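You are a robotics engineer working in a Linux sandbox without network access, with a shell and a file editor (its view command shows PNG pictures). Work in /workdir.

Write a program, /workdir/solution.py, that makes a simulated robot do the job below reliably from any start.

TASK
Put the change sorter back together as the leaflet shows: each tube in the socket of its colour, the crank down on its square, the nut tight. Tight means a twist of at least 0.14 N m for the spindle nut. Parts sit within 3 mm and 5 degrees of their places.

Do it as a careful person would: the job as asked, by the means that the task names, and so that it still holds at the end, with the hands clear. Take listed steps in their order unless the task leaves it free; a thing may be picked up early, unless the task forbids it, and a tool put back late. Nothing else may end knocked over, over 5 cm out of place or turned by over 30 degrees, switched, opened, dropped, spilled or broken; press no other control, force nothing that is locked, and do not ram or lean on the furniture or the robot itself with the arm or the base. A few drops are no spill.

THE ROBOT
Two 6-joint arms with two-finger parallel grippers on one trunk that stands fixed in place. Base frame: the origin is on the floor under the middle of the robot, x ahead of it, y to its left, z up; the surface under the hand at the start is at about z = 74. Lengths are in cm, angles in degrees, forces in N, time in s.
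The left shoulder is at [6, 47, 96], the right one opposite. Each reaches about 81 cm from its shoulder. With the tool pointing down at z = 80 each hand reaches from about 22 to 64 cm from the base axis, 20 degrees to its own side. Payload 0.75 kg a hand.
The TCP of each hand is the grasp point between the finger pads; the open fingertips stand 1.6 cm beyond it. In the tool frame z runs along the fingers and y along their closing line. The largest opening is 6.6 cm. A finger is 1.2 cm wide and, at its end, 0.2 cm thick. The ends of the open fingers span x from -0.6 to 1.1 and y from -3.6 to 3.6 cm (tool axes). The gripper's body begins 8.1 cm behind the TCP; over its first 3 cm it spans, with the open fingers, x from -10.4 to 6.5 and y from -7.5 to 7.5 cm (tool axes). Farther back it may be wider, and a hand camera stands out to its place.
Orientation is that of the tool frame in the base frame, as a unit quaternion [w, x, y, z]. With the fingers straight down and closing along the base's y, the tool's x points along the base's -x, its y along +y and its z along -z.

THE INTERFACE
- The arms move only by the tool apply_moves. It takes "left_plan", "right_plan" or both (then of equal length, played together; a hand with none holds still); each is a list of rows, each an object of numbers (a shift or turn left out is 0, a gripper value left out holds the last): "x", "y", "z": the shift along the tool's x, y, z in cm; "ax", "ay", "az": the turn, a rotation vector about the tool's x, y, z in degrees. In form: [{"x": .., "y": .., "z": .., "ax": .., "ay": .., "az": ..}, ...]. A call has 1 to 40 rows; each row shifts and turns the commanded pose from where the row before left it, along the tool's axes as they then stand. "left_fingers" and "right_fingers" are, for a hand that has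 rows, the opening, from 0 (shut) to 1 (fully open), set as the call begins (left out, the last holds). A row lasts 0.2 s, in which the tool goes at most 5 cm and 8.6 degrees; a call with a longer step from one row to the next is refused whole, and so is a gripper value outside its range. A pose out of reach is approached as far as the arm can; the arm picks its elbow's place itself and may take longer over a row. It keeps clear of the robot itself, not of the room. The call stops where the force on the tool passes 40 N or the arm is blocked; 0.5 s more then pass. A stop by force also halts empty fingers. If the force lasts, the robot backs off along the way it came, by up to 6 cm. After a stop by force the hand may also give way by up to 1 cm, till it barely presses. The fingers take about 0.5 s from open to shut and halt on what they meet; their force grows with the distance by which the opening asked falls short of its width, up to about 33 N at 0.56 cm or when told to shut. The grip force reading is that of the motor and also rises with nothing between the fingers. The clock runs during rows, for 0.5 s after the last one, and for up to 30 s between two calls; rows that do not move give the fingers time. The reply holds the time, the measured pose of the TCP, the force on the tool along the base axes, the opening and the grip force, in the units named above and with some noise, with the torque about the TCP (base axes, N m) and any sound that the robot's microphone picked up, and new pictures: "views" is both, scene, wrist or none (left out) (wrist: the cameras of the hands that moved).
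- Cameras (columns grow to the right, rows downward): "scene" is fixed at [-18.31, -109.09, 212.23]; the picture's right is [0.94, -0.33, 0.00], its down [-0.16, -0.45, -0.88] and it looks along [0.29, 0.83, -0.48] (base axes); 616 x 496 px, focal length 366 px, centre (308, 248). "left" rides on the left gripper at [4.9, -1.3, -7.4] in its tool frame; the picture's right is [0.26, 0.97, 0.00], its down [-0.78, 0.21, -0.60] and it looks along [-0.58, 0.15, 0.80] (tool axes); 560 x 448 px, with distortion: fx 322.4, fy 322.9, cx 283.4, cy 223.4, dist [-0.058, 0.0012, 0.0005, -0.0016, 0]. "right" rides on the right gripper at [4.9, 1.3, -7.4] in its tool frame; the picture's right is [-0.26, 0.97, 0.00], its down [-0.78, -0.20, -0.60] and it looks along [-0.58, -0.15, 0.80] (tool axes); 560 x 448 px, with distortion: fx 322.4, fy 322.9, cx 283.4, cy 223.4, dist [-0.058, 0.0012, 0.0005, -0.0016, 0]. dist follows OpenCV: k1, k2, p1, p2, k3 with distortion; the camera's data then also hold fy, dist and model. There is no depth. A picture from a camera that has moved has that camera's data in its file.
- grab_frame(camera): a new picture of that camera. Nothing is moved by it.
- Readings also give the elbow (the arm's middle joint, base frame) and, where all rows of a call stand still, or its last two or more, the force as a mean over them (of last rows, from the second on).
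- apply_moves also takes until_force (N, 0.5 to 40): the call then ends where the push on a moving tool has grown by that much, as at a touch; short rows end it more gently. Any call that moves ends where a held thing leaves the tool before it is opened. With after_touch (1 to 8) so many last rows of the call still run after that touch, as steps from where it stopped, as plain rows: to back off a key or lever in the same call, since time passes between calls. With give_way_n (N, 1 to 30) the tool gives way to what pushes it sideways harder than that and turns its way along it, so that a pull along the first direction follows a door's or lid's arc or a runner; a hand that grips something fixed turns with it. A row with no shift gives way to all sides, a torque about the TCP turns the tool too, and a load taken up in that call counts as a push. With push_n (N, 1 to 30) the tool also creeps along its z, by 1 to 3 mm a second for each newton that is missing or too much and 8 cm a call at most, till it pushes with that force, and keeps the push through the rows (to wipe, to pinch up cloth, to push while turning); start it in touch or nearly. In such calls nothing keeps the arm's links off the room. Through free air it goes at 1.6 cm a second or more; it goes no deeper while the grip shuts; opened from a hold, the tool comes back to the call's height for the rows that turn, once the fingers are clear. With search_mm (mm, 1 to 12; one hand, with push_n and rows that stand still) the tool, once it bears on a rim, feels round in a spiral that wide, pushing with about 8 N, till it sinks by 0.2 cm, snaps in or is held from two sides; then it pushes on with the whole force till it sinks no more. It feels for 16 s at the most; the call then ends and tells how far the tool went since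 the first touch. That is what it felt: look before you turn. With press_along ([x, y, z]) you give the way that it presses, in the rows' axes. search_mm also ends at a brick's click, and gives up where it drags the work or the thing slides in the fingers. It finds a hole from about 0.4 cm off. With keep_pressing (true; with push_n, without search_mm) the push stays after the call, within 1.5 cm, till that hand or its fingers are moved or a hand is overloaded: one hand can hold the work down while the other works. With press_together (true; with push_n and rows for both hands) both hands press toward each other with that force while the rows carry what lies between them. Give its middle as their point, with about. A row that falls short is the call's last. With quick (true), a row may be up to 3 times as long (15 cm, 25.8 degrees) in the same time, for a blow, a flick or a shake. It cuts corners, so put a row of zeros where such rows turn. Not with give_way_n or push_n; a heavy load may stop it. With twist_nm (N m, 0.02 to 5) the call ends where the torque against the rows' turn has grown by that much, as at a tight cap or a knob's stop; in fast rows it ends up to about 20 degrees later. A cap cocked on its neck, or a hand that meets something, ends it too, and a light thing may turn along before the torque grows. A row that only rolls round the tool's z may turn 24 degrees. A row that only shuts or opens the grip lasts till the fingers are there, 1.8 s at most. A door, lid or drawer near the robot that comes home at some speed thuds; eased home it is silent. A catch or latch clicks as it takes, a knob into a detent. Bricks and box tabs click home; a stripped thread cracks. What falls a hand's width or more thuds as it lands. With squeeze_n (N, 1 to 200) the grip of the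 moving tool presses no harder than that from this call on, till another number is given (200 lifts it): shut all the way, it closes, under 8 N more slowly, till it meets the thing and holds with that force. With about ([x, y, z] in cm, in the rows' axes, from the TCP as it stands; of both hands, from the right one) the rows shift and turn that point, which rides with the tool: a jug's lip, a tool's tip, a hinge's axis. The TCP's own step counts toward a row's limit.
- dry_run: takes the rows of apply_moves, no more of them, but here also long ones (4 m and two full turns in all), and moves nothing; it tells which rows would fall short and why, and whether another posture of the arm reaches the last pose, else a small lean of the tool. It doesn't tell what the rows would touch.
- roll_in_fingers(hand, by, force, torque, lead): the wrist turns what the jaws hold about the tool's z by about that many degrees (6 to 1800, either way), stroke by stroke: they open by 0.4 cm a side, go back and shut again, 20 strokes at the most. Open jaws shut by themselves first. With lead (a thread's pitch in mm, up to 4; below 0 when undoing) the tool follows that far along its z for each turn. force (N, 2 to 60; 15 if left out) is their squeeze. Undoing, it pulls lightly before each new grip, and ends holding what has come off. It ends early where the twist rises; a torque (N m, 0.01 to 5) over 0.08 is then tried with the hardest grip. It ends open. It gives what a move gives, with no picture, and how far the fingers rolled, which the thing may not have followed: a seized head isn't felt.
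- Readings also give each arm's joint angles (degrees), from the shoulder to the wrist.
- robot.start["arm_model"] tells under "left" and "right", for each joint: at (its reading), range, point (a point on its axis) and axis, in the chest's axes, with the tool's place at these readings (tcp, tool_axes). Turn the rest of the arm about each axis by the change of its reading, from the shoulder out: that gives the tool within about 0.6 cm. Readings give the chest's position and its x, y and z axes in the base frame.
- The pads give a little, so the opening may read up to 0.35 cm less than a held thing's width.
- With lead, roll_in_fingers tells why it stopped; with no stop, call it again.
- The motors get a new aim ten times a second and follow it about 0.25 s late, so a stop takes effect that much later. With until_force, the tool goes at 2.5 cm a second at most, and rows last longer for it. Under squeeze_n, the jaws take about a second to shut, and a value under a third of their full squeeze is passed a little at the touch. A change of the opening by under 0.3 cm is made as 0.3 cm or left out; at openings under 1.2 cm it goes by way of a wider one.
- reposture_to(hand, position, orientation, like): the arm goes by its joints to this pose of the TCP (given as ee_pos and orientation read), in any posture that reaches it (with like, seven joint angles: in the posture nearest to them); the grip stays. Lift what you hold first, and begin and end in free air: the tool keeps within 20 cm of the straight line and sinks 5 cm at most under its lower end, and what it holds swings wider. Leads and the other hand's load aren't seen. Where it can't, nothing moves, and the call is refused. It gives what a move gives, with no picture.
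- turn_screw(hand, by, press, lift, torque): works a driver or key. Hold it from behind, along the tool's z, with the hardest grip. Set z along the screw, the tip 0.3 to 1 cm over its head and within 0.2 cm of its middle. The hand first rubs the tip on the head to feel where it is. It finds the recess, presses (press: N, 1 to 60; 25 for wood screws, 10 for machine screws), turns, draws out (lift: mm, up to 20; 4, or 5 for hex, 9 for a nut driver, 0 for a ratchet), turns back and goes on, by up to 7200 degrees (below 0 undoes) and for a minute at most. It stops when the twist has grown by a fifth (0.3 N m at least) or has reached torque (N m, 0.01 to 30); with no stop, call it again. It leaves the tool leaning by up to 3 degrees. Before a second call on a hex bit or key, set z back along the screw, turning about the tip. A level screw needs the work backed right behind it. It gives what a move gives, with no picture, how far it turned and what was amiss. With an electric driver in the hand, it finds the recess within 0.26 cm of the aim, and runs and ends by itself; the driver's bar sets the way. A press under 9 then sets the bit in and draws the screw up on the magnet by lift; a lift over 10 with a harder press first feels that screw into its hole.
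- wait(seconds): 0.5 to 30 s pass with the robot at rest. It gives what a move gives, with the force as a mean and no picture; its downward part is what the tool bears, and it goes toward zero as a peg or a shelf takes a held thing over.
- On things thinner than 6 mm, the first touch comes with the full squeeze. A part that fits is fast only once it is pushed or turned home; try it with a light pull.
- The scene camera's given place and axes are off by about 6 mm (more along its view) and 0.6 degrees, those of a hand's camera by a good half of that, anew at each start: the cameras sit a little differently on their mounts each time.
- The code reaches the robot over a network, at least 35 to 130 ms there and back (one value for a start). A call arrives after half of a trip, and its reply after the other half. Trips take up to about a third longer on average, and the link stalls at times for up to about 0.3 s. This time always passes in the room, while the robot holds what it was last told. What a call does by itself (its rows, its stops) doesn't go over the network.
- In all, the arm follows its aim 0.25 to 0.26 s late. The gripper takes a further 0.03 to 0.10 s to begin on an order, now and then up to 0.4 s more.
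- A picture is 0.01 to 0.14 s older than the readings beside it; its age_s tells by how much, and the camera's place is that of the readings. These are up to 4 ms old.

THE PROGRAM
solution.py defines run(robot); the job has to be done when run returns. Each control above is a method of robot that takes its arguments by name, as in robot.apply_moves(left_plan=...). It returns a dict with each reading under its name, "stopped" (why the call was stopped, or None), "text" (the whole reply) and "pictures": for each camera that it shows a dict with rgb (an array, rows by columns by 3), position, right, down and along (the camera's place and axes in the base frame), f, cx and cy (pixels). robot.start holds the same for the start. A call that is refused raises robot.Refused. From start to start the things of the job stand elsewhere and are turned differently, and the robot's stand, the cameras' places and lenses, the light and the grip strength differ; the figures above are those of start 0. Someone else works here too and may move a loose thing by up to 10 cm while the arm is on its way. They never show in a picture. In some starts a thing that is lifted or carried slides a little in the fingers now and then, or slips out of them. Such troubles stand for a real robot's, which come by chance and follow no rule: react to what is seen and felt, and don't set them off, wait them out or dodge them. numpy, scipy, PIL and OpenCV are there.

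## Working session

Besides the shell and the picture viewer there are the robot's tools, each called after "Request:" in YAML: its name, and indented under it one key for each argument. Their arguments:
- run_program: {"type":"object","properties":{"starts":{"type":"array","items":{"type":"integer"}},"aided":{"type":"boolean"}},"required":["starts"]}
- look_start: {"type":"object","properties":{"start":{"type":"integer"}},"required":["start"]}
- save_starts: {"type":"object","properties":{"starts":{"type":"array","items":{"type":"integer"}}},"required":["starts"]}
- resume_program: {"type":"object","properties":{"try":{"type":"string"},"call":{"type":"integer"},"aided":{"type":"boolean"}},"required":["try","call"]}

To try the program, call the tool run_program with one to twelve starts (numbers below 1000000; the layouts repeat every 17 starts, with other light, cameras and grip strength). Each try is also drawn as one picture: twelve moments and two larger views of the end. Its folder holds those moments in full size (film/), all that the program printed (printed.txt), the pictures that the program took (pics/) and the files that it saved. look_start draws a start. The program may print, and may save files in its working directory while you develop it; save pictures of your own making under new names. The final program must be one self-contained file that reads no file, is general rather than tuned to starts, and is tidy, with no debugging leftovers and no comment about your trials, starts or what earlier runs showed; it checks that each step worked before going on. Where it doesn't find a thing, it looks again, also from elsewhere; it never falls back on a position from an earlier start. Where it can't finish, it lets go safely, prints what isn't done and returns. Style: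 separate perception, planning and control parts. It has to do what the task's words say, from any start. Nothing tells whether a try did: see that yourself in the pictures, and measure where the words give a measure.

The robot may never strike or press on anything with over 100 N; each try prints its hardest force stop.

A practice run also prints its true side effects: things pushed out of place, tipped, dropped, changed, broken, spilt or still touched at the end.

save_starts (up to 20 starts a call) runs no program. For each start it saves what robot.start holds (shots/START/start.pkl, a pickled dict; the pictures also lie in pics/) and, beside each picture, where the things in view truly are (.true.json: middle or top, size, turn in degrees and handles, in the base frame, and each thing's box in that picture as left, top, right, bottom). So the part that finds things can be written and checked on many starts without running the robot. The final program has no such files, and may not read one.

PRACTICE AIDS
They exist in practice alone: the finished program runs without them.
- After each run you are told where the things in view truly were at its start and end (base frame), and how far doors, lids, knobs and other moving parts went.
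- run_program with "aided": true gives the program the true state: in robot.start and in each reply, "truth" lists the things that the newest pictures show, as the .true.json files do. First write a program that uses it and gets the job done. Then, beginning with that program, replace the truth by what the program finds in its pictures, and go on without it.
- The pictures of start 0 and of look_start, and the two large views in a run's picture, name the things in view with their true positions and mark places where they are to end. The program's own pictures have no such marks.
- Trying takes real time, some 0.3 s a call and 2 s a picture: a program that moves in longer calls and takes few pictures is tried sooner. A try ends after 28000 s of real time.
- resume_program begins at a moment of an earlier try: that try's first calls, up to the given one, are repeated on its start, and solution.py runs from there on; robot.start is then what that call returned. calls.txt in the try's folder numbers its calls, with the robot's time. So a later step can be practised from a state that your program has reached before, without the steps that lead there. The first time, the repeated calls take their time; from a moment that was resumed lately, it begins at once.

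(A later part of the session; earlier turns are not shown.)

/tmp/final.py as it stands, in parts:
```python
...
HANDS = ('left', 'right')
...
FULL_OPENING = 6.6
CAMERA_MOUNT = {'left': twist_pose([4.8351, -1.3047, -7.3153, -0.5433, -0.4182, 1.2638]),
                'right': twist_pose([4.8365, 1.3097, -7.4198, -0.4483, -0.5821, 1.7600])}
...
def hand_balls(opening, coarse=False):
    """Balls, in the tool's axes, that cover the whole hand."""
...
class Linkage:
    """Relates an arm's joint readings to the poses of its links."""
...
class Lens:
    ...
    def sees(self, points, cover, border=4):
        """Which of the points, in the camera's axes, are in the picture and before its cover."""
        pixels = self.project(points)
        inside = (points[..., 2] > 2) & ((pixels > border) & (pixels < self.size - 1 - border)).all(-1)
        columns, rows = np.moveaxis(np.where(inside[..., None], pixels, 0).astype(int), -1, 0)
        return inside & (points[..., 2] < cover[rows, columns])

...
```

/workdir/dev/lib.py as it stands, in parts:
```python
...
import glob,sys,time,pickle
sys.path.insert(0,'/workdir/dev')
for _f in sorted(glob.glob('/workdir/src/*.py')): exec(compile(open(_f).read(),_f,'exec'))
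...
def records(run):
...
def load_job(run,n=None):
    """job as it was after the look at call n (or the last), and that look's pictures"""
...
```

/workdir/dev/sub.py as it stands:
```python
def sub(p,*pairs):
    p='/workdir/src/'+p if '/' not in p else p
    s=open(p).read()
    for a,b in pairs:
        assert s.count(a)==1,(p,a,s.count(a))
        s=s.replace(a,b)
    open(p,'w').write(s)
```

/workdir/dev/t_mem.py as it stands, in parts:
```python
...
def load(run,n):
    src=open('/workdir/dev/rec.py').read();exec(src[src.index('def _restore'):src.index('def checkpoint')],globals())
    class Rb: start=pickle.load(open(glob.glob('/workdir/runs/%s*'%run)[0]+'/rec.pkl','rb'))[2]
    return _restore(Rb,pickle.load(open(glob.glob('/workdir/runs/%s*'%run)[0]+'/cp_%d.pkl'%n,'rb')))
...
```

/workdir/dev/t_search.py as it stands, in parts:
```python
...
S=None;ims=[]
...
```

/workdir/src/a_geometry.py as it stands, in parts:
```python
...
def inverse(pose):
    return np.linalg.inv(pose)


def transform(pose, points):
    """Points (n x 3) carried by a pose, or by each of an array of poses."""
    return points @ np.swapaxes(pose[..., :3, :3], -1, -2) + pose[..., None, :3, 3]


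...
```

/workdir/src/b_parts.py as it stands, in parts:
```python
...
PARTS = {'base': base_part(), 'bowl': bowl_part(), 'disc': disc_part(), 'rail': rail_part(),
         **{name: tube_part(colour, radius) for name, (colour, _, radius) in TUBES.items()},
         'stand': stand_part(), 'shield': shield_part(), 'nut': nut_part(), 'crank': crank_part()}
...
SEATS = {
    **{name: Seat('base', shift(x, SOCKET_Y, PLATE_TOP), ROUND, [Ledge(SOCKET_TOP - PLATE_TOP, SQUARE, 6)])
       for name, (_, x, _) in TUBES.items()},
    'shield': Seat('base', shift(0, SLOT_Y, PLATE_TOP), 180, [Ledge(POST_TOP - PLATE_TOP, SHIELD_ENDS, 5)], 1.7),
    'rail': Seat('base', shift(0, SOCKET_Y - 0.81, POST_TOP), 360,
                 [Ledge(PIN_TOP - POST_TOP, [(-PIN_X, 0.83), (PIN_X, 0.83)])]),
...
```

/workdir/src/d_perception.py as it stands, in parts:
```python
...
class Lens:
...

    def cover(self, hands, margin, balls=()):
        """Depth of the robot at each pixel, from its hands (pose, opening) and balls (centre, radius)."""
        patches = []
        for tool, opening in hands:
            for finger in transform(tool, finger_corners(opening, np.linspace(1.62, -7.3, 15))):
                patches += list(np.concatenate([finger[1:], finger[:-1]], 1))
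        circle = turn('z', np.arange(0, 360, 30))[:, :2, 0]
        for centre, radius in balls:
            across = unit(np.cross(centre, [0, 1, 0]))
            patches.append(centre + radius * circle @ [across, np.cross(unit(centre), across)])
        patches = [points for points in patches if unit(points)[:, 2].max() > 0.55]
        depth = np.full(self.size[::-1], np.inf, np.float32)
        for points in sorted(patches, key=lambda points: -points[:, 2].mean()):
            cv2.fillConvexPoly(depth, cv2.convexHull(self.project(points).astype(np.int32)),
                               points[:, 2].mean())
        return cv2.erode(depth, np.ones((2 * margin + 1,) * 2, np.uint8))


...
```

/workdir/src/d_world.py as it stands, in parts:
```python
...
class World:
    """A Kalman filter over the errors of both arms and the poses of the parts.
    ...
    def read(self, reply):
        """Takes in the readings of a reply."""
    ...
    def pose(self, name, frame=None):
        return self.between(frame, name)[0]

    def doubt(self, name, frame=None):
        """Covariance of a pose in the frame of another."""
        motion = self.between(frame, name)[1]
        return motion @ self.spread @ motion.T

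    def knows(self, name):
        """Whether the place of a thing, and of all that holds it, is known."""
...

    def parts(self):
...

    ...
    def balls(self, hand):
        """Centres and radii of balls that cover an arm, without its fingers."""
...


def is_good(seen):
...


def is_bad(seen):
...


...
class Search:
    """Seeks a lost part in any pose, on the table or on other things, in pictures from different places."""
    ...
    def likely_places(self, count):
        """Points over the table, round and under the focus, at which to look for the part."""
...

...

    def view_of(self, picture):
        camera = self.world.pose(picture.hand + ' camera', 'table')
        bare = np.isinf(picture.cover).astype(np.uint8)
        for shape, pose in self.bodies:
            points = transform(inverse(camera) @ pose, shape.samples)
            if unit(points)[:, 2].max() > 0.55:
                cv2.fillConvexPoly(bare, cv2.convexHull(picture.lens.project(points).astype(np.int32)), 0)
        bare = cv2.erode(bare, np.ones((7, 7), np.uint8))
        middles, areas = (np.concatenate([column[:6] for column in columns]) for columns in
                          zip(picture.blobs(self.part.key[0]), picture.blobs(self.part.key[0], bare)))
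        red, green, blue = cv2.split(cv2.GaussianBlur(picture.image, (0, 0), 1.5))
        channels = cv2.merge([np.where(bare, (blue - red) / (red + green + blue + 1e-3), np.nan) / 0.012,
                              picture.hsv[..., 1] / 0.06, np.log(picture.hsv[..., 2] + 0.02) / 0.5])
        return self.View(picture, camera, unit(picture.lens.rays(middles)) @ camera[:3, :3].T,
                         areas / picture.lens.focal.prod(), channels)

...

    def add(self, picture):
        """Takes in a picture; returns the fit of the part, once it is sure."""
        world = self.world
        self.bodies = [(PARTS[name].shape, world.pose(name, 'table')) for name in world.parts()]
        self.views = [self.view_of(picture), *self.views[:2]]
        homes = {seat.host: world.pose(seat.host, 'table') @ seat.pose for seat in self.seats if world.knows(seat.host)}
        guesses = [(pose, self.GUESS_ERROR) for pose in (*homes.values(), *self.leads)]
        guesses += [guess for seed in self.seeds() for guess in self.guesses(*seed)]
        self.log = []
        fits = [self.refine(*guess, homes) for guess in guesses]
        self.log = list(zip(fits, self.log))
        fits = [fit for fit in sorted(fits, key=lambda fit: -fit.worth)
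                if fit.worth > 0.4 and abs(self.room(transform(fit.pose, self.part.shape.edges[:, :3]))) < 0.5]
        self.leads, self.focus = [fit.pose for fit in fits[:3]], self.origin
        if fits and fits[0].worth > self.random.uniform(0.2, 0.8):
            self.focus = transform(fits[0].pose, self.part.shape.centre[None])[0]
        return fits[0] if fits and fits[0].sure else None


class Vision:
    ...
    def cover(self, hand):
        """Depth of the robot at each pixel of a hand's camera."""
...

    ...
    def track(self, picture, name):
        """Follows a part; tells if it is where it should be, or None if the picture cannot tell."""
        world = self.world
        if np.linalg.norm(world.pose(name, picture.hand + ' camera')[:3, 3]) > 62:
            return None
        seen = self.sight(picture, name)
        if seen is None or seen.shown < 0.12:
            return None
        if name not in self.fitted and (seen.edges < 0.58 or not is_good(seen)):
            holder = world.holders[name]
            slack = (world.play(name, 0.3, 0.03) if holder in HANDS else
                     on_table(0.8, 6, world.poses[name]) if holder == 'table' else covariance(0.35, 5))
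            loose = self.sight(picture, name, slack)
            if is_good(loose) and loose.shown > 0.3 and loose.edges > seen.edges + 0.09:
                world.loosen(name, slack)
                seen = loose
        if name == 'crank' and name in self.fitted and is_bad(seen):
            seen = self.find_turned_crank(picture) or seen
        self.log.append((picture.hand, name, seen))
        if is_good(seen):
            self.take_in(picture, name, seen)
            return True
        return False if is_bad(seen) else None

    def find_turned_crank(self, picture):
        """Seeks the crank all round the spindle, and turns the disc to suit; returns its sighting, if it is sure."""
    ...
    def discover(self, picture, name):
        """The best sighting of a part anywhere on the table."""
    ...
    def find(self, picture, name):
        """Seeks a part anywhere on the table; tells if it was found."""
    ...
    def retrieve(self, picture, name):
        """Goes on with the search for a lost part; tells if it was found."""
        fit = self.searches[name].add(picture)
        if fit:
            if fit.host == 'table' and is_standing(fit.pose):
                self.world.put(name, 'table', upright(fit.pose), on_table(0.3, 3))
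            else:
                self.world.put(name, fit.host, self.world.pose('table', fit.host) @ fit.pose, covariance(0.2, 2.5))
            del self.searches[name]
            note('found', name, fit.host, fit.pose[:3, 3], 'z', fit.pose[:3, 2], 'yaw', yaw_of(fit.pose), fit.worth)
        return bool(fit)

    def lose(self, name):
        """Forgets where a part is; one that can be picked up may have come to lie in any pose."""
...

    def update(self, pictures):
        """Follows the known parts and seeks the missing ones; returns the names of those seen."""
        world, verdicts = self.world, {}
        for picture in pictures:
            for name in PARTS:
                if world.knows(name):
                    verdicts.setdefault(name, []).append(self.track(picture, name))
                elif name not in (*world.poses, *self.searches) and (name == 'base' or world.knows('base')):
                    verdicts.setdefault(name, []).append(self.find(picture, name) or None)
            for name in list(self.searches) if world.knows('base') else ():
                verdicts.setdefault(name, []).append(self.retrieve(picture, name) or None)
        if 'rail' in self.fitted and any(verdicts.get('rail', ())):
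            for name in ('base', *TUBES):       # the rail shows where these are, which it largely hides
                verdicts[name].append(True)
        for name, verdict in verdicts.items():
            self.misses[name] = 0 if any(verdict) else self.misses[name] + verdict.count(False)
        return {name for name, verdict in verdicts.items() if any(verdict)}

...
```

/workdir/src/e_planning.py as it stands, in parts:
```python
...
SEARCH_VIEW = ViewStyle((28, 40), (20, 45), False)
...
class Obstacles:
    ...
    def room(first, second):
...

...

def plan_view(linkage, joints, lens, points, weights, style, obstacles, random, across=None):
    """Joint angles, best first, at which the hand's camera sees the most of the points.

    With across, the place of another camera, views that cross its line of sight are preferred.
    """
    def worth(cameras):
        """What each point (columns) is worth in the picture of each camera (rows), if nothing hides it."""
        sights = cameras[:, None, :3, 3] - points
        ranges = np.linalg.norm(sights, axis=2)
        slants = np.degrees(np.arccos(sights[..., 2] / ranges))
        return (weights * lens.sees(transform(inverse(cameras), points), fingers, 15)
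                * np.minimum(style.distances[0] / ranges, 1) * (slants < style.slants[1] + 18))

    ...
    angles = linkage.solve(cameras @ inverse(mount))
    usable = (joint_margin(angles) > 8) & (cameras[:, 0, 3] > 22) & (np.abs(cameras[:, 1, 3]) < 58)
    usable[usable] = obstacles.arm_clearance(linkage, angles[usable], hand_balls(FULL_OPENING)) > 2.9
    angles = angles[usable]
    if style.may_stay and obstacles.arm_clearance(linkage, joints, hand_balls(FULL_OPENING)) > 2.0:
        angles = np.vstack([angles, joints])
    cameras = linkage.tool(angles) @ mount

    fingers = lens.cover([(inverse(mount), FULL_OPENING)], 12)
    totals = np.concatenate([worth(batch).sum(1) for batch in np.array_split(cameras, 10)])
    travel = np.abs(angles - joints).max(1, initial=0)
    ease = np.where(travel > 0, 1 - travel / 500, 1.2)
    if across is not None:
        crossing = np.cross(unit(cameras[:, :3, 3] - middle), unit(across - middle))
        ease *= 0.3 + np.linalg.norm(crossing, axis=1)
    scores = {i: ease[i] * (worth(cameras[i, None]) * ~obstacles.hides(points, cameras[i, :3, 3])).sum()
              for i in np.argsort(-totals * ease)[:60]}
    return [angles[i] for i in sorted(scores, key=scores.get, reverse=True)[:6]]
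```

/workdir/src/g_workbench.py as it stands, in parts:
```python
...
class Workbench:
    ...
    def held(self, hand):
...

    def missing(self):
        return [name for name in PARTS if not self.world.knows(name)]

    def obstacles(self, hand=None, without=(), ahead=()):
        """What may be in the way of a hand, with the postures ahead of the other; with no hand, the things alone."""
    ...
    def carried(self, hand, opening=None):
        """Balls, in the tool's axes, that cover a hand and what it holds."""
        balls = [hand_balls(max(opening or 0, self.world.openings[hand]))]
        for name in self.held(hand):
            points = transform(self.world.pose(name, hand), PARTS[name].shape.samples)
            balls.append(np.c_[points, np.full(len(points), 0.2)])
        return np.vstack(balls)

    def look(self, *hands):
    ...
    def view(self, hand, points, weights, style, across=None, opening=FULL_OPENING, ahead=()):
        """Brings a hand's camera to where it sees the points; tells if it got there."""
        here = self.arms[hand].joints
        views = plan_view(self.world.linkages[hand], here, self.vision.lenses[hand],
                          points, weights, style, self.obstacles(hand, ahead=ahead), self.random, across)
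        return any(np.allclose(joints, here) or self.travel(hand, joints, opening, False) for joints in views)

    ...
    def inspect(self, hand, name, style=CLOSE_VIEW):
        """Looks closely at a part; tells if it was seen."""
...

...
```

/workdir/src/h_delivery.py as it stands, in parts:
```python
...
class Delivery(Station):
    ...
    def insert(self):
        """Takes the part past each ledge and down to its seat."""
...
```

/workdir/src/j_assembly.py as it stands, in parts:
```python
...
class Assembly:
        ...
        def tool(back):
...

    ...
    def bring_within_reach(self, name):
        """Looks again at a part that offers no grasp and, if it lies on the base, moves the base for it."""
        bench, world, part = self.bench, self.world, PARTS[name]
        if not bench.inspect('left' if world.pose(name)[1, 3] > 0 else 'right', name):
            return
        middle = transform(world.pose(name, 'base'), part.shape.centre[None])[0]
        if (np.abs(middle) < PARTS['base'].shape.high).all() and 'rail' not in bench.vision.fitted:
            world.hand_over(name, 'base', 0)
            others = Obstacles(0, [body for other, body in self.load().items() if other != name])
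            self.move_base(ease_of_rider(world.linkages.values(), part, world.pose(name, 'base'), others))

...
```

```bash
cd /workdir; cat dev/t_search.py; cat dev/sub.py; sed -n 1,223p src/a_geometry.py | sed -n 95,223p
```

```text
from lib import *
# usage: t_search.py run name first_look n_looks
run,name=sys.argv[1:3];lo,cnt=map(int,sys.argv[3:5])
R=records(run);ns=[x[2]['n'] for x in R if x[0]=='note' and x[1]=='look' and x[2]['n']>=lo][:cnt]
_rec=records;records=lambda r:R
import lib;lib.records=records
S=None;ims=[]
for n in ns:
    j,pics=load_job(run,n);w=j.world;v=j.bench.vision
    if S is None:
        if name not in w.poses: w.put(name,'table',inverse(w.pose('table'))@v.last_poses.get(name,shift(36,-14,78)),0)
        S=Search(w,name,np.random.default_rng(0))
    if name in w.poses: w.forget(name)
    S.world=w
    for p in pics:
        t=time.time();S.fits=[];r=S.add(p);print(n,p.hand,'%.1fs'%(time.time()-t),'FOUND' if r else '',[s[0].round(1) for s in S.seeds()] if S.views else '')
        F=[(f[1],f[0],l[1],l[0]) for f,l in sorted(S.log,key=lambda f:-f[0][0])];F=[f for i,f in enumerate(F) if all(f[0][:3,2]@g[0][:3,2]<.99 or np.linalg.norm(f[0][:3,3]-g[0][:3,3])>1 for g in F[:i])]
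        for f in F[:3]: print('    ',f[0][:3,3],'z',f[0][:3,2],'yaw %.0f room %.2f'%(yaw_of(f[0]),S.room(transform(f[0],S.part.shape.edges[:,:3]))),'%.2f marks %.2f'%(f[1],f[3]),['%.2f/%.2f/%.2f'%s[3:] for s in f[2]])
        cam=w.pose(p.hand+' camera','table')
        if F:
            T=inverse(cam)@(r.pose if r else F[0][0]);im=overlay(p,[(PARTS[name].shape,T)],3);c=(p.lens.project(transform(T,PARTS[name].shape.centre[None]))[0]*3).astype(int)
            x,y=np.clip(c-[280,220],0,[1680-560,1344-440]);ims.append(im[y:y+440,x:x+560])
        else: ims.append(overlay(p,[],1))
montage(ims,3)
def sub(p,*pairs):
    p='/workdir/src/'+p if '/' not in p else p
    s=open(p).read()
    for a,b in pairs:
        assert s.count(a)==1,(p,a,s.count(a))
        s=s.replace(a,b)
    open(p,'w').write(s)

Box = namedtuple('Box', 'x y z colour bevel', defaults=[0.03])
Ring = namedtuple('Ring', 'centre inner outer z colour bevel', defaults=[0.03])
Hole = namedtuple('Hole', 'centre radius z')
Outline = namedtuple('Outline', 'points tangents outward rim colours probes')


class Shape:
    """A rigid body made of boxes and upright rings, sampled along its edges."""

    def __init__(self, step, *pieces):
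        self.step = step
        self.edges, self.walls, self.boxes, self.rings = [], [], [], []
        for piece in pieces:
            {Box: self._add_box, Ring: self._add_ring, Hole: self._add_hole}[type(piece)](*piece)
        self.edges = np.vstack(self.edges)
        self.walls = np.vstack(self.walls or [np.zeros((0, 5))])
        self.boxes = np.reshape(self.boxes, (-1, 8))
        self.rings = np.reshape(self.rings, (-1, 7))
        points = self.edges[:, :3]
        self.low, self.high = points.min(0), points.max(0)
        self.centre, self.radius = (self.low + self.high) / 2, np.linalg.norm(self.high - self.low) / 2
        self.samples = points[np.unique(np.round(points / 1.3), axis=0, return_index=True)[1]]

    def _stations(self, low, high):
        count = max(1, round((high - low) / self.step))
        return low + (np.arange(count) + 0.5) / count * (high - low)

    def _add_edge(self, points, tangent, first_normal, second_normal, bevel, colour):
        vectors = np.broadcast_arrays(points, tangent, first_normal, second_normal)
        self.edges.append(np.hstack([*vectors, np.tile([bevel, colour], (len(points), 1))]))

    def _add_box(self, x, y, z, colour, bevel):
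        limits, axes = np.sort([x, y, z], axis=1).astype(float), np.eye(3)
        self.boxes.append([*limits[:, 0], *limits[:, 1], bevel, colour])
        for along, i, j in product(range(3), (0, 1), (0, 1)):
            u, v = (along + 1) % 3, (along + 2) % 3
            low, high = limits[along]
            if high - low >= 0.35:
                points = (self._stations(low + bevel, high - bevel)[:, None] * axes[along]
                          + limits[u, i] * axes[u] + limits[v, j] * axes[v])
                self._add_edge(points, axes[along], (2 * i - 1) * axes[u], (2 * j - 1) * axes[v],
                               bevel, colour)

    def _add_circle(self, centre, radius, z, up, outward, bevel, colour):
        count = max(14, round(2 * np.pi * radius / self.step))
        radial = turn('z', np.arange(count) * 360 / count)[:, :3, 0]
        self._add_edge(np.r_[centre, z] + radius * radial, np.cross([0, 0, 1], radial),
                       [0, 0, up], outward * radial, bevel, colour)

    def _add_ring(self, centre, inner, outer, z, colour, bevel):
        self.rings.append([*centre, *z, inner, outer, bevel])
        for level, up in zip(z, (-1, 1)):
            self._add_circle(centre, outer, level, up, 1, bevel, colour)
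            if inner > 0:
                self._add_circle(centre, inner, level, up, -1, 0, ANY)
        levels = self._stations(z[0] + bevel, z[1] - bevel)
        self.walls.append([[*centre, level, outer, colour] for level in levels])

    def _add_hole(self, centre, radius, z):
        self._add_circle(centre, radius, z, 1, -1, 0, ANY)

    def outline(self, eye):
        """Edge points that face the eye; rim marks those on a silhouette."""
        points, tangents, first, second, bevel, colours = np.split(self.edges, [3, 6, 9, 12, 13], 1)
        sight = unit(eye - points)
        faces = np.stack([(first * sight).sum(1) > 0, (second * sight).sum(1) > 0])
        rim, facing = faces[0] != faces[1], faces.any(0)
        middle = unit(first + second)
        outward = unit(np.cross(tangents, sight))
        outward *= np.sign((outward * middle).sum(1, keepdims=True))
        points = points + bevel * (np.where(rim[:, None], outward, middle) - first - second)
        probes = points + (0.04 + 0.3 * bevel) * middle
        groups = [[column[facing] for column in (points, tangents, outward, rim, colours[:, 0], probes)]]

        offset = eye[:2] - self.walls[:, :2]
        ratio = self.walls[:, 3] / np.maximum(np.linalg.norm(offset, axis=1), 1e-6)
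        walls, offset, ratio = self.walls[ratio < 0.83], offset[ratio < 0.83], ratio[ratio < 0.83]
        for side in (-1, 1):
            angle = np.arctan2(offset[:, 1], offset[:, 0]) + side * np.arccos(ratio)
            outward = np.c_[np.cos(angle), np.sin(angle), 0 * angle]
            points = walls[:, :3] + walls[:, 3:4] * outward
            groups.append([points, np.tile([0, 0, 1.0], (len(walls), 1)), outward,
                           np.ones(len(walls), bool), walls[:, 4], points + 0.04 * outward])
        return Outline(*map(np.concatenate, zip(*groups)))

    def hides(self, points, eye):
        """Which of the points this body hides from the eye."""
        ray = eye - points
        ray[np.abs(ray) < 1e-9] = 1e-9
        hidden = np.zeros(len(points), bool)
        for box in self.boxes[self.boxes[:, 7] != GLASS]:
            inset = 0.3 * box[6]
            low, high = (box[:3] + inset - points) / ray, (box[3:6] - inset - points) / ray
            hidden |= (np.maximum(np.minimum(low, high).max(1), 0)
                       < np.minimum(np.maximum(low, high).min(1), 1))
        a = (ray[:, :2] ** 2).sum(1)
        for x, y, bottom, top, inner, outer, bevel in self.rings:
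            offset = points[:, :2] - [x, y]
            b, c = (offset * ray[:, :2]).sum(1), (offset ** 2).sum(1)
            root = np.sqrt(np.maximum(b * b - a * (c - outer ** 2), 0))
            low = (bottom + 0.3 * bevel - points[:, 2]) / ray[:, 2]
            high = (top - 0.3 * bevel - points[:, 2]) / ray[:, 2]
            enter = np.maximum(np.maximum(np.minimum(low, high), (-b - root) / a), 0)
            leave = np.minimum(np.minimum(np.maximum(low, high), (-b + root) / a), 1)
            widest = np.maximum(a * enter ** 2 + 2 * b * enter, a * leave ** 2 + 2 * b * leave) + c
            hidden |= (enter < leave) & (widest > inner ** 2)
        return hidden

    def resting(self, angles):
        """Poses of the body, over the origin of a floor, rolled about x by each of the angles."""
        poses = about((0, 0, self.centre[2]), turn('x', np.array(angles, float)))
        return shift(z=-transform(poses, self.edges[:, :3])[..., 2].min(-1)) @ poses

    def distance(self, points):
        """Signed distance from each point to the body."""
        def outside(excess):
            return np.linalg.norm(np.maximum(excess, 0), axis=1) + np.minimum(excess.max(1), 0)

        nearest = np.full(len(points), np.inf)
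        for box in self.boxes:
            nearest = np.minimum(nearest, outside(np.maximum(box[:3] - points, points - box[3:6])))
        for x, y, bottom, top, inner, outer, _ in self.rings:
            radial = np.hypot(points[:, 0] - x, points[:, 1] - y)
            excess = np.c_[np.maximum(radial - outer, inner - radial if inner else -outer),
                           np.maximum(bottom - points[:, 2], points[:, 2] - top)]
            nearest = np.minimum(nearest, outside(excess))
        return nearest
```

```bash
cd /workdir; grep -H "found " runs/05[0-7]*/log.txt runs/04[1-9]*/log.txt runs/038*/log.txt | grep -v "crank found" | cut -c1-170; ls runs/*/rec.pkl | wc -l
```

```text
runs/050_start107/log.txt:132  338 found shield stand [46.69 19.55  0.33] z [ 0.04 -0.01  1.  ] yaw 70.91 1.99
runs/050_start107/log.txt:184  472 found rail table [40.76 -4.66 10.48] z [ 0.02 -0.07  1.  ] yaw -88.13 1.55
runs/050_start107/log.txt:274  682 found disc table [ 60.03 -45.65   0.08] z [ 0. -0.  1.] yaw -91.69 1.45
runs/050_start107/log.txt:321  784 found crank table [ 31.45 -22.07   0.  ] z [-0.  0.  1.] yaw 56.24 1.19
runs/050_start108/log.txt: 84  219 found nickel tube table [69.09 29.65  1.3 ] z [ 1.   -0.05 -0.01] yaw 87.05 3.11
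runs/050_start108/log.txt:123  315 found nickel tube table [35.65 34.21  1.27] z [ 0.01 -1.    0.02] yaw 0.70 3.47
runs/050_start108/log.txt:187  454 found penny tube table [54.66 35.92  1.1 ] z [ 0.83  0.55 -0.  ] yaw 123.39 3.25
runs/050_start108/log.txt:207  508 found penny tube table [46.21 35.84  1.12] z [ 0.96 -0.28 -0.  ] yaw 73.57 3.29
runs/050_start108/log.txt:297  706 found rail table [46.56 21.23 -0.01] z [0. 0. 1.] yaw -53.77 1.90
runs/050_start109/log.txt:115  285 found penny tube table [47.97 17.37  1.17] z [ 0.99 -0.17 -0.01] yaw 80.38 3.13
runs/050_start109/log.txt:197  470 found shield table [58.74 29.14  1.1 ] z [-0.85 -0.52 -0.14] yaw -58.55 1.91
runs/050_start109/log.txt:380 1000 found bowl table [ 41.99 -17.36  -0.05] z [0. 0. 1.] yaw 168.68 1.90
runs/050_start109/log.txt:454 1164 found disc table [ 59.21 -16.72  -0.13] z [-0. -0.  1.] yaw 69.60 1.45
runs/050_start109/log.txt:528 1362 found nut table [32.49 -8.19 -0.22] z [-0.01  0.02  1.  ] yaw -179.70 1.52
runs/050_start110/log.txt:131  315 found shield table [47.23  4.96  0.62] z [-0.88  0.47  0.09] yaw -117.64 2.77
runs/050_start110/log.txt:243  597 found bowl table [ 60.69 -30.98  -0.05] z [ 0. -0.  1.] yaw 165.26 1.78
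runs/050_start110/log.txt:292  718 found disc table [ 38.01 -35.96  -0.01] z [-0. -0.  1.] yaw -169.66 1.32
runs/050_start110/log.txt:341  824 found crank table [ 35.7  -16.71  -0.01] z [0.01 0.   1.  ] yaw 116.91 1.37
runs/050_start110/log.txt:394  965 found nut table [ 32.1  -24.2   -0.04] z [-0.01 -0.02  1.  ] yaw -118.66 1.96
runs/050_start111/log.txt: 15   38 found dime tube table [62.22 19.15 -0.07] z [0. 0. 1.] yaw 126.53 3.55
runs/050_start111/log.txt:208  560 found shield stand [55.2  27.74  0.15] z [-0.05  0.    1.  ] yaw 90.06 1.27
runs/050_start111/log.txt:257  680 found rail table [43.11 25.11 -0.07] z [-0.01 -0.    1.  ] yaw 126.09 1.81
runs/050_start111/log.txt:314  921 found crank table [ 38.54 -16.46  -0.12] z [-0.  0.  1.] yaw -87.72 1.52
runs/050_start111/log.txt:351 1234 found bowl table [ 63.55 -17.8   -0.22] z [-0.02  0.03  1.  ] yaw -0.80 1.65
runs/050_start112/log.txt: 40  108 found quarter tube table [32.36 18.37  1.35] z [-1.   -0.09  0.  ] yaw -85.17 3.28
runs/050_start112/log.txt:120  298 found dime tube table [35.52  6.29 -0.03] z [-0. -0.  1.] yaw -54.22 3.14
runs/050_start112/log.txt:220  603 found shield table [48.52  9.19  1.99] z [-0.27  0.29  0.92] yaw 78.75 2.11
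runs/050_start112/log.txt:295  801 found bowl table [ 60.45 -22.1   -0.12] z [-0.   -0.01  1.  ] yaw -15.44 2.36
runs/050_start112/log.txt:447 1147 found nut table [ 33.32 -12.15  -0.05] z [-0.   -0.02  1.  ] yaw -99.50 1.69
runs/050_start113/log.txt: 37   98 found quarter tube table [41.8  33.76  1.42] z [-0.89  0.45 -0.01] yaw -116.53 3.21
runs/050_start113/log.txt:111  286 found dime tube table [35.76 33.97  1.15] z [ 0.22  0.97 -0.03] yaw 167.16 2.79
runs/050_start113/log.txt:222  540 found shield table [69.65 27.35  0.58] z [-0.99 -0.15 -0.05] yaw -81.63 1.76
runs/050_start113/log.txt:328  808 found bowl table [ 49.7  -22.38  -0.01] z [-0. -0.  1.] yaw -21.32 1.76
runs/050_start113/log.txt:406  969 found disc table [ 58.6  -42.82  -0.04] z [-0.   -0.01  1.  ] yaw -177.72 1.42
runs/050_start113/log.txt:464 1113 found crank table [ 43.88 -11.84   1.8 ] z [ 0.24 -0.02 -0.97] yaw -15.19 1.36
runs/050_start113/log.txt:495 1216 found crank table [ 34.99 -17.46   1.62] z [ 0.9  -0.44 -0.  ] yaw 64.02 1.19
runs/050_start115/log.txt:148  400 found shield stand [57.42 30.36  0.31] z [-0.12  0.03  0.99] yaw -102.13 1.95
runs/050_start115/log.txt:203  550 found rail table [46.56 32.36  0.01] z [ 0.06 -0.01  1.  ] yaw -96.64 2.22
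runs/050_start115/log.txt:212  580 found rail table [45.34 37.76 -0.03] z [ 0. -0.  1.] yaw -97.20 1.24
runs/050_start115/log.txt:256  701 found bowl table [ 52.53 -19.65  -0.13] z [ 0.   -0.01  1.  ] yaw 92.53 2.39
runs/050_start115/log.txt:429 1019 found disc table [ 41.18 -27.01  -0.01] z [ 0. -0.  1.] yaw 6.69 1.37
runs/050_start115/log.txt:481 1136 found crank table [31.53 16.61  1.63] z [-0.92  0.03 -0.39] yaw 87.99 1.03
runs/050_start115/log.txt:547 1315 found nut table [ 35.01 -21.2   -0.2 ] z [ 0.02 -0.02  1.  ] yaw 1.80 1.26
runs/051_start110/log.txt:213  543 found quarter tube table [49.15 -7.71  2.65] z [ 0.39 -0.04  0.92] yaw 104.50 1.72
runs/053_start110/log.txt:215  550 found quarter tube table [49.38 -7.6   2.48] z [ 0.37 -0.05  0.93] yaw 74.67 2.23
runs/054_start108/log.txt:346  888 found bowl table [ 57.95 -29.24   3.78] z [ 0.  0. -1.] yaw 153.89 1.95
runs/055_start110/log.txt:215  551 found quarter tube table [49.35 -7.55  2.52] z [ 0.37 -0.05  0.93] yaw 72.51 1.94
runs/056_start368/log.txt:388  984 found nut table [ 46.6  -29.72  -0.21] z [ 0.01 -0.    1.  ] yaw -60.20 1.69
runs/056_start373/log.txt:117  390 found rail table [39.31 38.01 -0.17] z [ 0.03 -0.01  1.  ] yaw -82.92 2.32
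runs/057_start376/log.txt:202  502 found nut table [30.81  1.71  9.06] z [ 0.06 -0.83  0.55] yaw 14.19 1.03
runs/057_start378/log.txt:206  485 found disc table [ 47.51 -37.16  -0.03] z [ 0.   -0.01  1.  ] yaw 126.15 1.29
runs/057_start384/log.txt:260  603 found nut table [ 32.99 -10.96   1.21] z [-0.06  1.   -0.01] yaw -176.70 1.37
runs/041_start340/log.txt:166  377 found rail table [44.1  14.31  9.86] z [0.05 0.02 1.  ] yaw 106.85 1.40
runs/041_start341/log.txt:185  467 found shield table [71.15 20.57  2.62] z [ 0.9   0.25 -0.34] yaw 105.68 1.37
runs/041_start343/log.txt:156  352 found bowl table [ 55.11 -13.8   -0.13] z [-0.01 -0.    1.  ] yaw -143.32 1.73
runs/041_start347/log.txt: 68  188 found bowl table [ 50.12 -22.67   0.01] z [-0.  0.  1.] yaw 121.16 2.12
runs/041_start350/log.txt: 92  224 found rail table [44.36 22.48 -0.01] z [-0.02  0.01  1.  ] yaw 83.84 2.06
runs/041_start351/log.txt:190  409 found bowl table [ 61.77 -25.8   -0.11] z [-0.01 -0.01  1.  ] yaw -8.15 2.02
runs/045_start354/log.txt:275  599 found nut table [38.26 -5.76 -0.06] z [ 0.04 -0.02  1.  ] yaw -100.71 1.59
runs/045_start356/log.txt: 64  161 found dime tube table [58.26  9.21  4.71] z [ 0.04 -0.98 -0.21] yaw 0.62 2.57
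runs/045_start358/log.txt:279  758 found bowl table [ 59.03 -29.04  -0.05] z [-0.  0.  1.] yaw -165.43 2.49
runs/045_start361/log.txt:197  452 found disc table [ 45.38 -35.65  -0.05] z [-0. -0.  1.] yaw 107.54 1.16
runs/045_start362/log.txt:474  978 found crank table [ 57.41 -10.36   2.67] z [-0.41 -0.11 -0.9 ] yaw -168.92 1.51
runs/045_start363/log.txt:267  679 found bowl table [ 56.16 -20.03  -0.06] z [-0. -0.  1.] yaw -57.18 2.02
runs/047_start356/log.txt: 98  266 found dime tube table [46.68 14.99  3.05] z [ 0.69 -0.72  0.01] yaw 43.52 3.73
runs/049_start512/log.txt: 96  215 found crank table [ 24.91 -22.63  -0.07] z [0. 0. 1.] yaw -12.79 1.43
runs/049_start515/log.txt:121  406 found crank table [ 31.2 -22.2   0.3] z [0.02 0.02 1.  ] yaw 56.36 1.31
runs/038_start327/log.txt:196  451 found crank table [ 31.35 -25.16  -0.05] z [ 0. -0.  1.] yaw -116.80 1.35
runs/038_start331/log.txt:152  332 found rail table [37.22  0.95  0.02] z [0.01 0.   1.  ] yaw -67.16 1.50
runs/038_start332/log.txt:250  586 found crank table [ 33.58 -30.28   0.01] z [ 0. -0.  1.] yaw -90.74 1.90
runs/038_start332/log.txt:292  717 found nut table [ 46.04 -34.18  -0.15] z [ 0.   -0.02  1.  ] yaw -98.74 1.55
126
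```

```bash
cd /workdir; cp -r src src_old12; cat > /tmp/p1.py <<'EOF'
import sys; sys.path.insert(0,'/workdir/dev')
from sub import sub
sub('d_world.py',
('''    def view_of(self, picture):
        camera = self.world.pose(picture.hand + ' camera', 'table')
''','''    def is_borne(self, fit):
        """Whether the part would rest on something at the pose of this fit."""
        points = transform(fit.pose, self.part.shape.edges[:, :3])
        room, *lowered = (self.room(points - [0, 0, drop]) for drop in (0, 0.3, 0.6, 1.0))
        return abs(room) < 0.5 and (fit.host != 'table' or min(lowered) < room - 0.1)

    def view_of(self, picture):
        camera = self.world.pose(picture.hand + ' camera', 'table')
'''),
('''    def add(self, picture):
        """Takes in a picture; returns the fit of the part, once it is sure."""''',
'''    def add(self, picture, hints=()):
        """Takes in a picture, and poses that are worth trying; returns the fit of the part, once it is sure."""'''),
('''for pose in (*homes.values(), *self.leads)]''','''for pose in (*homes.values(), *self.leads, *hints)]'''),
('''        fits = [fit for fit in sorted(fits, key=lambda fit: -fit.worth)
                if fit.worth > 0.4 and abs(self.room(transform(fit.pose, self.part.shape.edges[:, :3]))) < 0.5]
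''','''        fits = [fit for fit in sorted(fits, key=lambda fit: -fit.worth) if fit.worth > 0.4 and self.is_borne(fit)]
'''),
('''        fit = self.searches[name].add(picture)
''','''        standing, camera = self.discover(picture, name), self.world.pose(picture.hand + ' camera', 'table')
        fit = self.searches[name].add(picture, [camera @ standing.pose] if is_good(standing) else [])
'''),
('''        world, verdicts = self.world, {}
        for picture in pictures:
            for name in PARTS:
                if world.knows(name):
                    verdicts.setdefault(name, []).append(self.track(picture, name))
                elif name not in (*world.poses, *self.searches) and (name == 'base' or world.knows('base')):
                    verdicts.setdefault(name, []).append(self.find(picture, name) or None)
            for name in list(self.searches) if world.knows('base') else ():
                verdicts.setdefault(name, []).append(self.retrieve(picture, name) or None)
''','''        verdicts = {}
        for picture in pictures:
            for name, verdict in self.read(picture).items():
                verdicts.setdefault(name, []).append(verdict)
'''),
('''    def update(self, pictures):
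        """Follows the known parts and seeks the missing ones; returns the names of those seen."""
''','''    def read(self, picture):
        """Follows the known parts and seeks the missing ones; tells of each if it was seen, or None if in doubt."""
        world, verdicts = self.world, {}
        for name in PARTS:
            if world.knows(name):
                verdicts[name] = self.track(picture, name)
            elif name not in (*world.poses, *self.searches) and (name == 'base' or world.knows('base')):
                verdicts[name] = self.find(picture, name) or None
        for name in list(self.searches) if world.knows('base') else ():
            verdicts[name] = self.retrieve(picture, name) or None
        if any(verdict is False and world.holders[name] == picture.hand for name, verdict in verdicts.items()):
            # What hangs askew in the hand may hide any of the loose parts.
            verdicts.update({name: verdicts[name] or None for name in verdicts if self.is_loose(name)})
        return verdicts

    def update(self, pictures):
        """Reads the pictures of one look; returns the names of the parts that were seen."""
'''),
('''        return False if is_bad(seen) else None

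''','''        return False if is_bad(seen) and (seen.shown > 0.55 or not self.is_loose(name)) else None

    def is_loose(self, name):
        return name in SEATS and self.world.holders.get(name) == 'table'

'''),
)
sub('e_planning.py',
('''def plan_view(linkage, joints, lens, points, weights, style, obstacles, random, across=None):
    """Joint angles, best first, at which the hand's camera sees the most of the points.

    With across, the place of another camera, views that cross its line of sight are preferred.
    """''','''def plan_view(linkage, joints, lens, held, points, weights, style, obstacles, random, across=None):
    """Joint angles, best first, at which the hand's camera sees the most of the points past what is held.

    held has points of that, in the tool's axes. With across, the place of another camera,
    views that cross its line of sight are preferred.
    """'''),
('''lens.sees(transform(inverse(cameras), points), fingers, 15)''','''lens.sees(transform(inverse(cameras), points), cover, 15)'''),
('''    fingers = lens.cover([(inverse(mount), FULL_OPENING)], 12)
''','''    cover = lens.cover([(inverse(mount), FULL_OPENING)], 12, [(point, 1.2) for point in transform(inverse(mount), held)])
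'''),
)
sub('g_workbench.py',
('''        balls = [hand_balls(max(opening or 0, self.world.openings[hand]))]
        for name in self.held(hand):
            points = transform(self.world.pose(name, hand), PARTS[name].shape.samples)
            balls.append(np.c_[points, np.full(len(points), 0.2)])
        return np.vstack(balls)
''','''        fingers = hand_balls(max(opening or 0, self.world.openings[hand]))
        return np.vstack([fingers, np.pad(self.held_points(hand), [(0, 0), (0, 1)], constant_values=0.2)])
'''),
('''    def missing(self):
''','''    def held_points(self, hand):
        """Points, in the tool's axes, all over what a hand holds."""
        points = [transform(self.world.pose(name, hand), PARTS[name].shape.samples) for name in self.held(hand)]
        return np.vstack([np.zeros((0, 3)), *points])

    def missing(self):
'''),
('''        views = plan_view(self.world.linkages[hand], here, self.vision.lenses[hand],
''','''        views = plan_view(self.world.linkages[hand], here, self.vision.lenses[hand], self.held_points(hand),
'''),
)
sub('j_assembly.py',
('''        if not bench.inspect('left' if world.pose(name)[1, 3] > 0 else 'right', name):
            return
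''','''        hand = 'left' if world.pose(name)[1, 3] > 0 else 'right'
        if not any(bench.inspect(hand, name) for _ in range(2)):
            return bench.vision.lose(name)
'''))
EOF
python3 /tmp/p1.py; cd dev; python3 - <<'EOF'
from lib import *
for n,p in PARTS.items(): print(n,len(p.shape.samples))
EOF
grep -n "def transform" -A6 ../src/a_geometry.py
```

```text
base 324
bowl 84
disc 47
rail 89
quarter tube 16
dime tube 16
nickel tube 16
penny tube 16
stand 68
shield 47
nut 18
crank 40
44:def transform(pose, points):
45-    """Points (n x 3) carried by a pose, or by each of an array of poses."""
46-    return points @ np.swapaxes(pose[..., :3, :3], -1, -2) + pose[..., None, :3, 3]
47-
48-
49-def about(point, pose):
50-    """A turn, or array of turns, about this point in place of the origin."""
```

```bash
cd /workdir; cat > /tmp/p2.py <<'EOF'
import sys; sys.path.insert(0,'/workdir/dev')
from sub import sub
sub('d_perception.py',
('''    def cover(self, hands, margin, balls=()):
        """Depth of the robot at each pixel, from its hands (pose, opening) and balls (centre, radius)."""
        patches = []
''','''    def cover(self, hands, margin, balls=(), held=()):
        """Depth of the robot at each pixel, from its hands (pose, opening), balls (centre, radius) and held points."""
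        patches = [held] if len(held) else []
'''))
sub('e_planning.py',
('''12, [(point, 1.2) for point in transform(inverse(mount), held)])''','''12, held=transform(inverse(mount), held))'''))
EOF
python3 /tmp/p2.py; cat > dev/t_376.py <<'EOF'
from lib import *
run='057_start376'
R=records(run);import lib;records=lib.records=lambda r:R
ns=[x[2]['n'] for x in R if x[0]=='note' and x[1]=='look']
print(ns[55:70])
# misses
for n in ns[57:61]:
    j,p=load_job(run,n);v=j.bench.vision;v.log=[]
    if not j.world.knows('nut'): continue
    print(n,[{k:x for k,x in v.read(q).items() if k in('nut','bowl','base')} for q in p])
# search views with the bowl held
j,p=load_job(run,ns[60]);b=j.bench;w=j.world
nut=w.pose('nut');print(nut[:3,3]);b.vision.lose('nut');S=b.vision.searches['nut']
for k in range(4):
    pts=transform(w.pose('table'),S.likely_places(200));t=time.time()
    views=plan_view(w.linkages['right'],b.arms['right'].joints if 0 else w.joints['right'],b.vision.lenses['right'],b.held_points('right'),pts,np.ones(200),SEARCH_VIEW,b.obstacles('right'),b.random)
    cam=w.linkages['right'].tool(views[0])@CAMERA_MOUNT['right'];cov=b.vision.lenses['right'].cover([(inverse(CAMERA_MOUNT['right']),6.6)],12,held=transform(inverse(CAMERA_MOUNT['right']),b.held_points('right')))
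    print('%.1fs'%(time.time()-t),cam[:3,3],np.isinf(cov).mean(),b.vision.lenses['right'].sees(transform(inverse(cam),nut[None,:3,3]),cov),b.vision.lenses['right'].sees(transform(inverse(cam),pts),cov).mean())
EOF
cd dev; python3 t_376.py; python3 t_search.py 057_start376 nut 430 8 2>&1 | tail -30
```

```text
[170, 173, 176, 178, 180, 182, 188, 190, 192, 195, 197, 199, 202, 205, 207]
176 [{'base': True, 'bowl': True, 'nut': None}, {'base': None, 'bowl': True, 'nut': True}]
178 [{'base': True, 'bowl': False, 'nut': None}, {'base': None, 'bowl': None, 'nut': True}]
180 [{'base': True, 'bowl': False, 'nut': None}, {'base': None, 'bowl': None, 'nut': None}]
182 [{'base': True, 'bowl': False, 'nut': None}, {'base': None, 'bowl': None, 'nut': None}]
[ 57.7  -41.    73.95]
lose nut
0.3s [ 41.29 -24.26  97.59] 0.3791015625 [ True] 0.93
0.4s [ 53.36 -24.78 101.43] 0.3791015625 [ True] 0.835
0.4s [ 53.14 -50.49 104.52] 0.3791015625 [ True] 0.87
0.4s [ 59.5  -40.94 101.81] 0.3791015625 [ True] 0.71
Traceback (most recent call last):
  File "/workdir/dev/t_search.py", line 24, in <module>
    montage(ims,3)
    ~~~~~~~^^^^^^^
  File "/workdir/dev/lib.py", line 31, in montage
    h=max(i.shape[0] for i in ims);w=max(i.shape[1] for i in ims);out=np.zeros((h*-(-len(ims)//cols),w*cols,3),np.uint8)
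ValueError: max() iterable argument is empty
```

```bash
cd /workdir; cat > /tmp/p3.py <<'EOF'
import sys; sys.path.insert(0,'/workdir/dev')
from sub import sub
sub('d_world.py',
('''        if any(verdict is False and world.holders[name] == picture.hand for name, verdict in verdicts.items()):
            # What hangs askew in the hand may hide any of the loose parts.
            verdicts.update({name: verdicts[name] or None for name in verdicts if self.is_loose(name)})
''',''),
('''        verdicts = {}
        for picture in pictures:
            for name, verdict in self.read(picture).items():
                verdicts.setdefault(name, []).append(verdict)
''','''        readings = [(picture.hand, *item) for picture in pictures for item in self.read(picture).items()]
        askew = {self.world.holders[name] for _, name, verdict in readings if verdict is False}
        verdicts = {}
        for hand, name, verdict in readings:
            # What hangs askew in a hand may hide any of the loose parts from its camera.
            unsure = verdict is False and hand in askew and self.is_loose(name)
            verdicts.setdefault(name, []).append(None if unsure else verdict)
'''))
EOF
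python3 /tmp/p3.py; cd dev; python3 t_search.py 057_start376 nut 185 8 2>&1 | tail -40
```

```text
188 right 0.0s  []
     [30.06 -8.45 18.59] z [-0. -0.  1.] yaw -176 room 0.06 0.03 marks 0.00 []
190 right 0.0s  []
     [30.05 -8.45 18.59] z [-0. -0.  1.] yaw -176 room 0.06 0.03 marks 0.00 []
192 right 4.2s  [array([ 60.8, -56.1,  14.5]), array([ 56.7, -55.1,   4.6]), array([ 70.7, -36.7,  12.4])]
     [ 72.37 -32.96   9.73] z [-0.71  0.51  0.48] yaw -123 room 8.55 0.32 marks 0.00 ['0.72/0.45/0.42', '1.00/0.03/0.00', '1.00/0.44/0.31']
     [ 59.85 -56.77  14.73] z [ 0.71  0.57 -0.41] yaw 130 room 2.62 0.24 marks 0.00 ['0.17/0.24/0.04', '0.64/0.44/0.64']
     [ 60.84 -55.96  14.16] z [-0.71 -0.58  0.4 ] yaw -49 room 2.62 0.23 marks 0.00 ['0.17/0.25/0.02', '0.63/0.44/0.55']
195 right 0.0s  []
     [30.05 -8.45 18.59] z [-0. -0.  1.] yaw -176 room 0.06 0.03 marks 0.00 []
197 right 3.1s  [array([ 60.4, -56. ,  13.7]), array([ 61.4, -55.8,  16. ])]
     [ 61.12 -54.62  10.99] z [-0.83 -0.56  0.02] yaw -56 room 0.21 0.15 marks 0.00 ['0.82/0.18/0.60', '0.91/0.10/0.55']
     [ 60.09 -56.45  10.73] z [-0.68  0.73  0.05] yaw -137 room -0.16 0.14 marks 0.00 ['0.94/0.20/0.70']
     [ 60.42 -56.13  10.68] z [-0.84  0.55 -0.02] yaw -123 room -0.15 0.13 marks 0.00 ['0.89/0.12/0.55', '0.44/0.13/0.64']
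199 right 3.1s  [array([ 58.9, -28.1,  19.4]), array([ 57.9, -28.1,  21. ])]
     [ 60.04 -29.75  18.  ] z [ 0.56 -0.22  0.8 ] yaw 70 room 0.18 0.13 marks 0.00 ['1.00/0.06/0.20', '0.16/0.45/0.00', '0.34/0.44/0.30']
     [ 57.49 -28.87  20.28] z [0.75 0.48 0.46] yaw 106 room 3.10 0.12 marks 0.00 ['1.00/0.11/0.31', '0.35/0.32/0.30']
     [ 62.21 -31.38  17.64] z [ 0.19  0.87 -0.45] yaw 171 room -0.13 0.10 marks 0.00 ['0.95/0.06/0.00', '0.24/0.15/0.00', '0.40/0.38/0.40']
202 left 1.9s  [array([31.2,  1.6, 10.4])]
     [30.78  1.71  9.06] z [ 0.06 -0.83  0.55] yaw 15 room -0.23 1.08 marks 0.00 ['0.19/0.66/0.95', '0.64/0.91/0.85']
     [32.32  0.71  9.92] z [-0.06  0.84 -0.54] yaw 172 room -0.23 0.81 marks 0.00 ['0.33/0.52/0.68', '0.69/0.88/0.73']
     [29.5  0.6  9.8] z [-0.03  0.89 -0.46] yaw -179 room -0.23 0.72 marks 0.00 ['0.18/0.66/1.00', '0.81/0.77/0.46']
205 left 1.5s  [array([31.4,  1.7, 10.6])]
     [31.13  0.84  9.42] z [ 0.02 -0.47  0.88] yaw -11 room -0.28 0.65 marks 0.00 ['0.48/0.79/0.99']
     [30.97  0.11 10.63] z [-0.01  0.46 -0.89] yaw -173 room -0.34 0.58 marks 0.00 ['0.42/0.79/1.00']
     [30.61  0.38  9.72] z [-0.03  0.29  0.96] yaw -165 room -0.22 0.06 marks 0.00 ['0.28/0.31/0.00', '0.46/0.31/0.12']
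205 right 0.5s  [array([ 25.8, -10. ,   4.1])]
     [31.12  0.84  9.42] z [ 0.02 -0.47  0.88] yaw -11 room -0.28 0.69 marks 0.00 ['0.50/0.23/0.50', '0.52/0.79/0.88']
     [31.11  0.19 10.66] z [-0.02  0.47 -0.88] yaw 173 room -0.27 0.65 marks 0.00 ['0.46/0.23/0.47', '0.53/0.81/0.89']
     [ 25.81 -10.03   3.18] z [-0. -0.  1.] yaw -0 room -0.41 0.03 marks 0.00 []
```

```bash
cd /workdir/dev; cat > t_borne.py <<'EOF'
from lib import *
import re,lib
for f in sorted(glob.glob('/workdir/runs/0[45]*/log.txt')):
    d=os.path.dirname(f)
    L=[re.match(r'\s*(\d+)\s+\d+ found (.*?) (table|stand|base|disc) \[(.*?)\] z \[(.*?)\]',l) for l in open(f)];L=[m for m in L if m and m.group(3)=='table' and (float(m.group(5).split()[2])<.99 or float(m.group(4).split()[2])>.5)]
    if not L or not os.path.exists(d+'/rec.pkl'): continue
    R=[]
    with open(d+'/rec.pkl','rb') as fh:
        while True:
            try: x=pickle.load(fh)
            except Exception: break
            if x[0]=='note': R.append(x)
            elif x[0]=='apply_moves' and not R: last=x
    for m in L:
        n,name=int(m.group(1)),m.group(2)
        S=[x[2] for x in R if x[1]=='look' and x[2]['n']==n]
        if not S: continue
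        st=S[0]['state']['world'];w=World.__new__(World);w.__dict__.update(st);w.linkages={h:Linkage(h) for h in HANDS}
        for h in HANDS: w.linkages[h].errors=S[0]['state']['errors'][h]
        s=Search(w,name,None);s.bodies=[(PARTS[o].shape,w.pose(o,'table')) for o in w.parts() if o!=name]
        P=w.pose(name,'table');pts=transform(P,s.part.shape.edges[:,:3])
        print(os.path.basename(d),n,name,s.is_borne(Search.Fit(0,P,'table',0)),np.array([s.room(pts-[0,0,k]) for k in (0,.3,.6,1)]))
EOF
python3 t_borne.py
```

```text
041_start340 166 rail True [-0.05 -0.16 -0.36 -0.51]
041_start341 185 shield True [-0.19 -0.49 -0.79 -1.19]
045_start356 64 dime tube True [ 0.09 -0.21 -0.51 -0.87]
045_start362 474 crank True [-0.13 -0.43 -0.73 -1.04]
047_start356 98 dime tube True [-0.05 -0.35 -0.62 -0.81]
050_start107 184 rail True [ 0.05 -0.09 -0.09 -0.4 ]
050_start108 84 nickel tube True [-0.04 -0.34 -0.64 -1.04]
050_start108 123 nickel tube True [-0.03 -0.33 -0.63 -1.03]
050_start108 187 penny tube True [-0.11 -0.41 -0.71 -1.11]
050_start108 207 penny tube True [-0.06 -0.36 -0.66 -1.06]
050_start109 115 penny tube True [-0.13 -0.43 -0.73 -1.13]
050_start109 197 shield True [-0.13 -0.43 -0.73 -1.13]
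050_start110 131 shield True [-0.21 -0.51 -0.81 -1.21]
050_start112 40 quarter tube True [-0.1 -0.4 -0.7 -1.1]
050_start112 220 shield True [-0.17 -0.39 -0.69 -1.09]
050_start113 37 quarter tube True [-0.07 -0.37 -0.67 -1.07]
050_start113 111 dime tube True [-0.2 -0.5 -0.8 -1.2]
050_start113 222 shield True [ 0.01 -0.29 -0.59 -0.99]
050_start113 464 crank True [-0.08 -0.38 -0.68 -1.08]
050_start113 495 crank True [ 0.01 -0.29 -0.59 -0.99]
050_start115 481 crank True [-0.18 -0.48 -0.78 -1.18]
051_start110 213 quarter tube True [-0.13 -0.21 -0.51 -0.86]
053_start110 215 quarter tube True [-0.05 -0.35 -0.65 -0.85]
054_start108 346 bowl True [-0.04 -0.34 -0.64 -1.04]
055_start110 215 quarter tube True [-0.06 -0.31 -0.61 -0.87]
057_start376 202 nut False [-0.22 -0.2  -0.21 -0.18]
057_start384 260 nut True [-0.2 -0.5 -0.8 -1.2]
```

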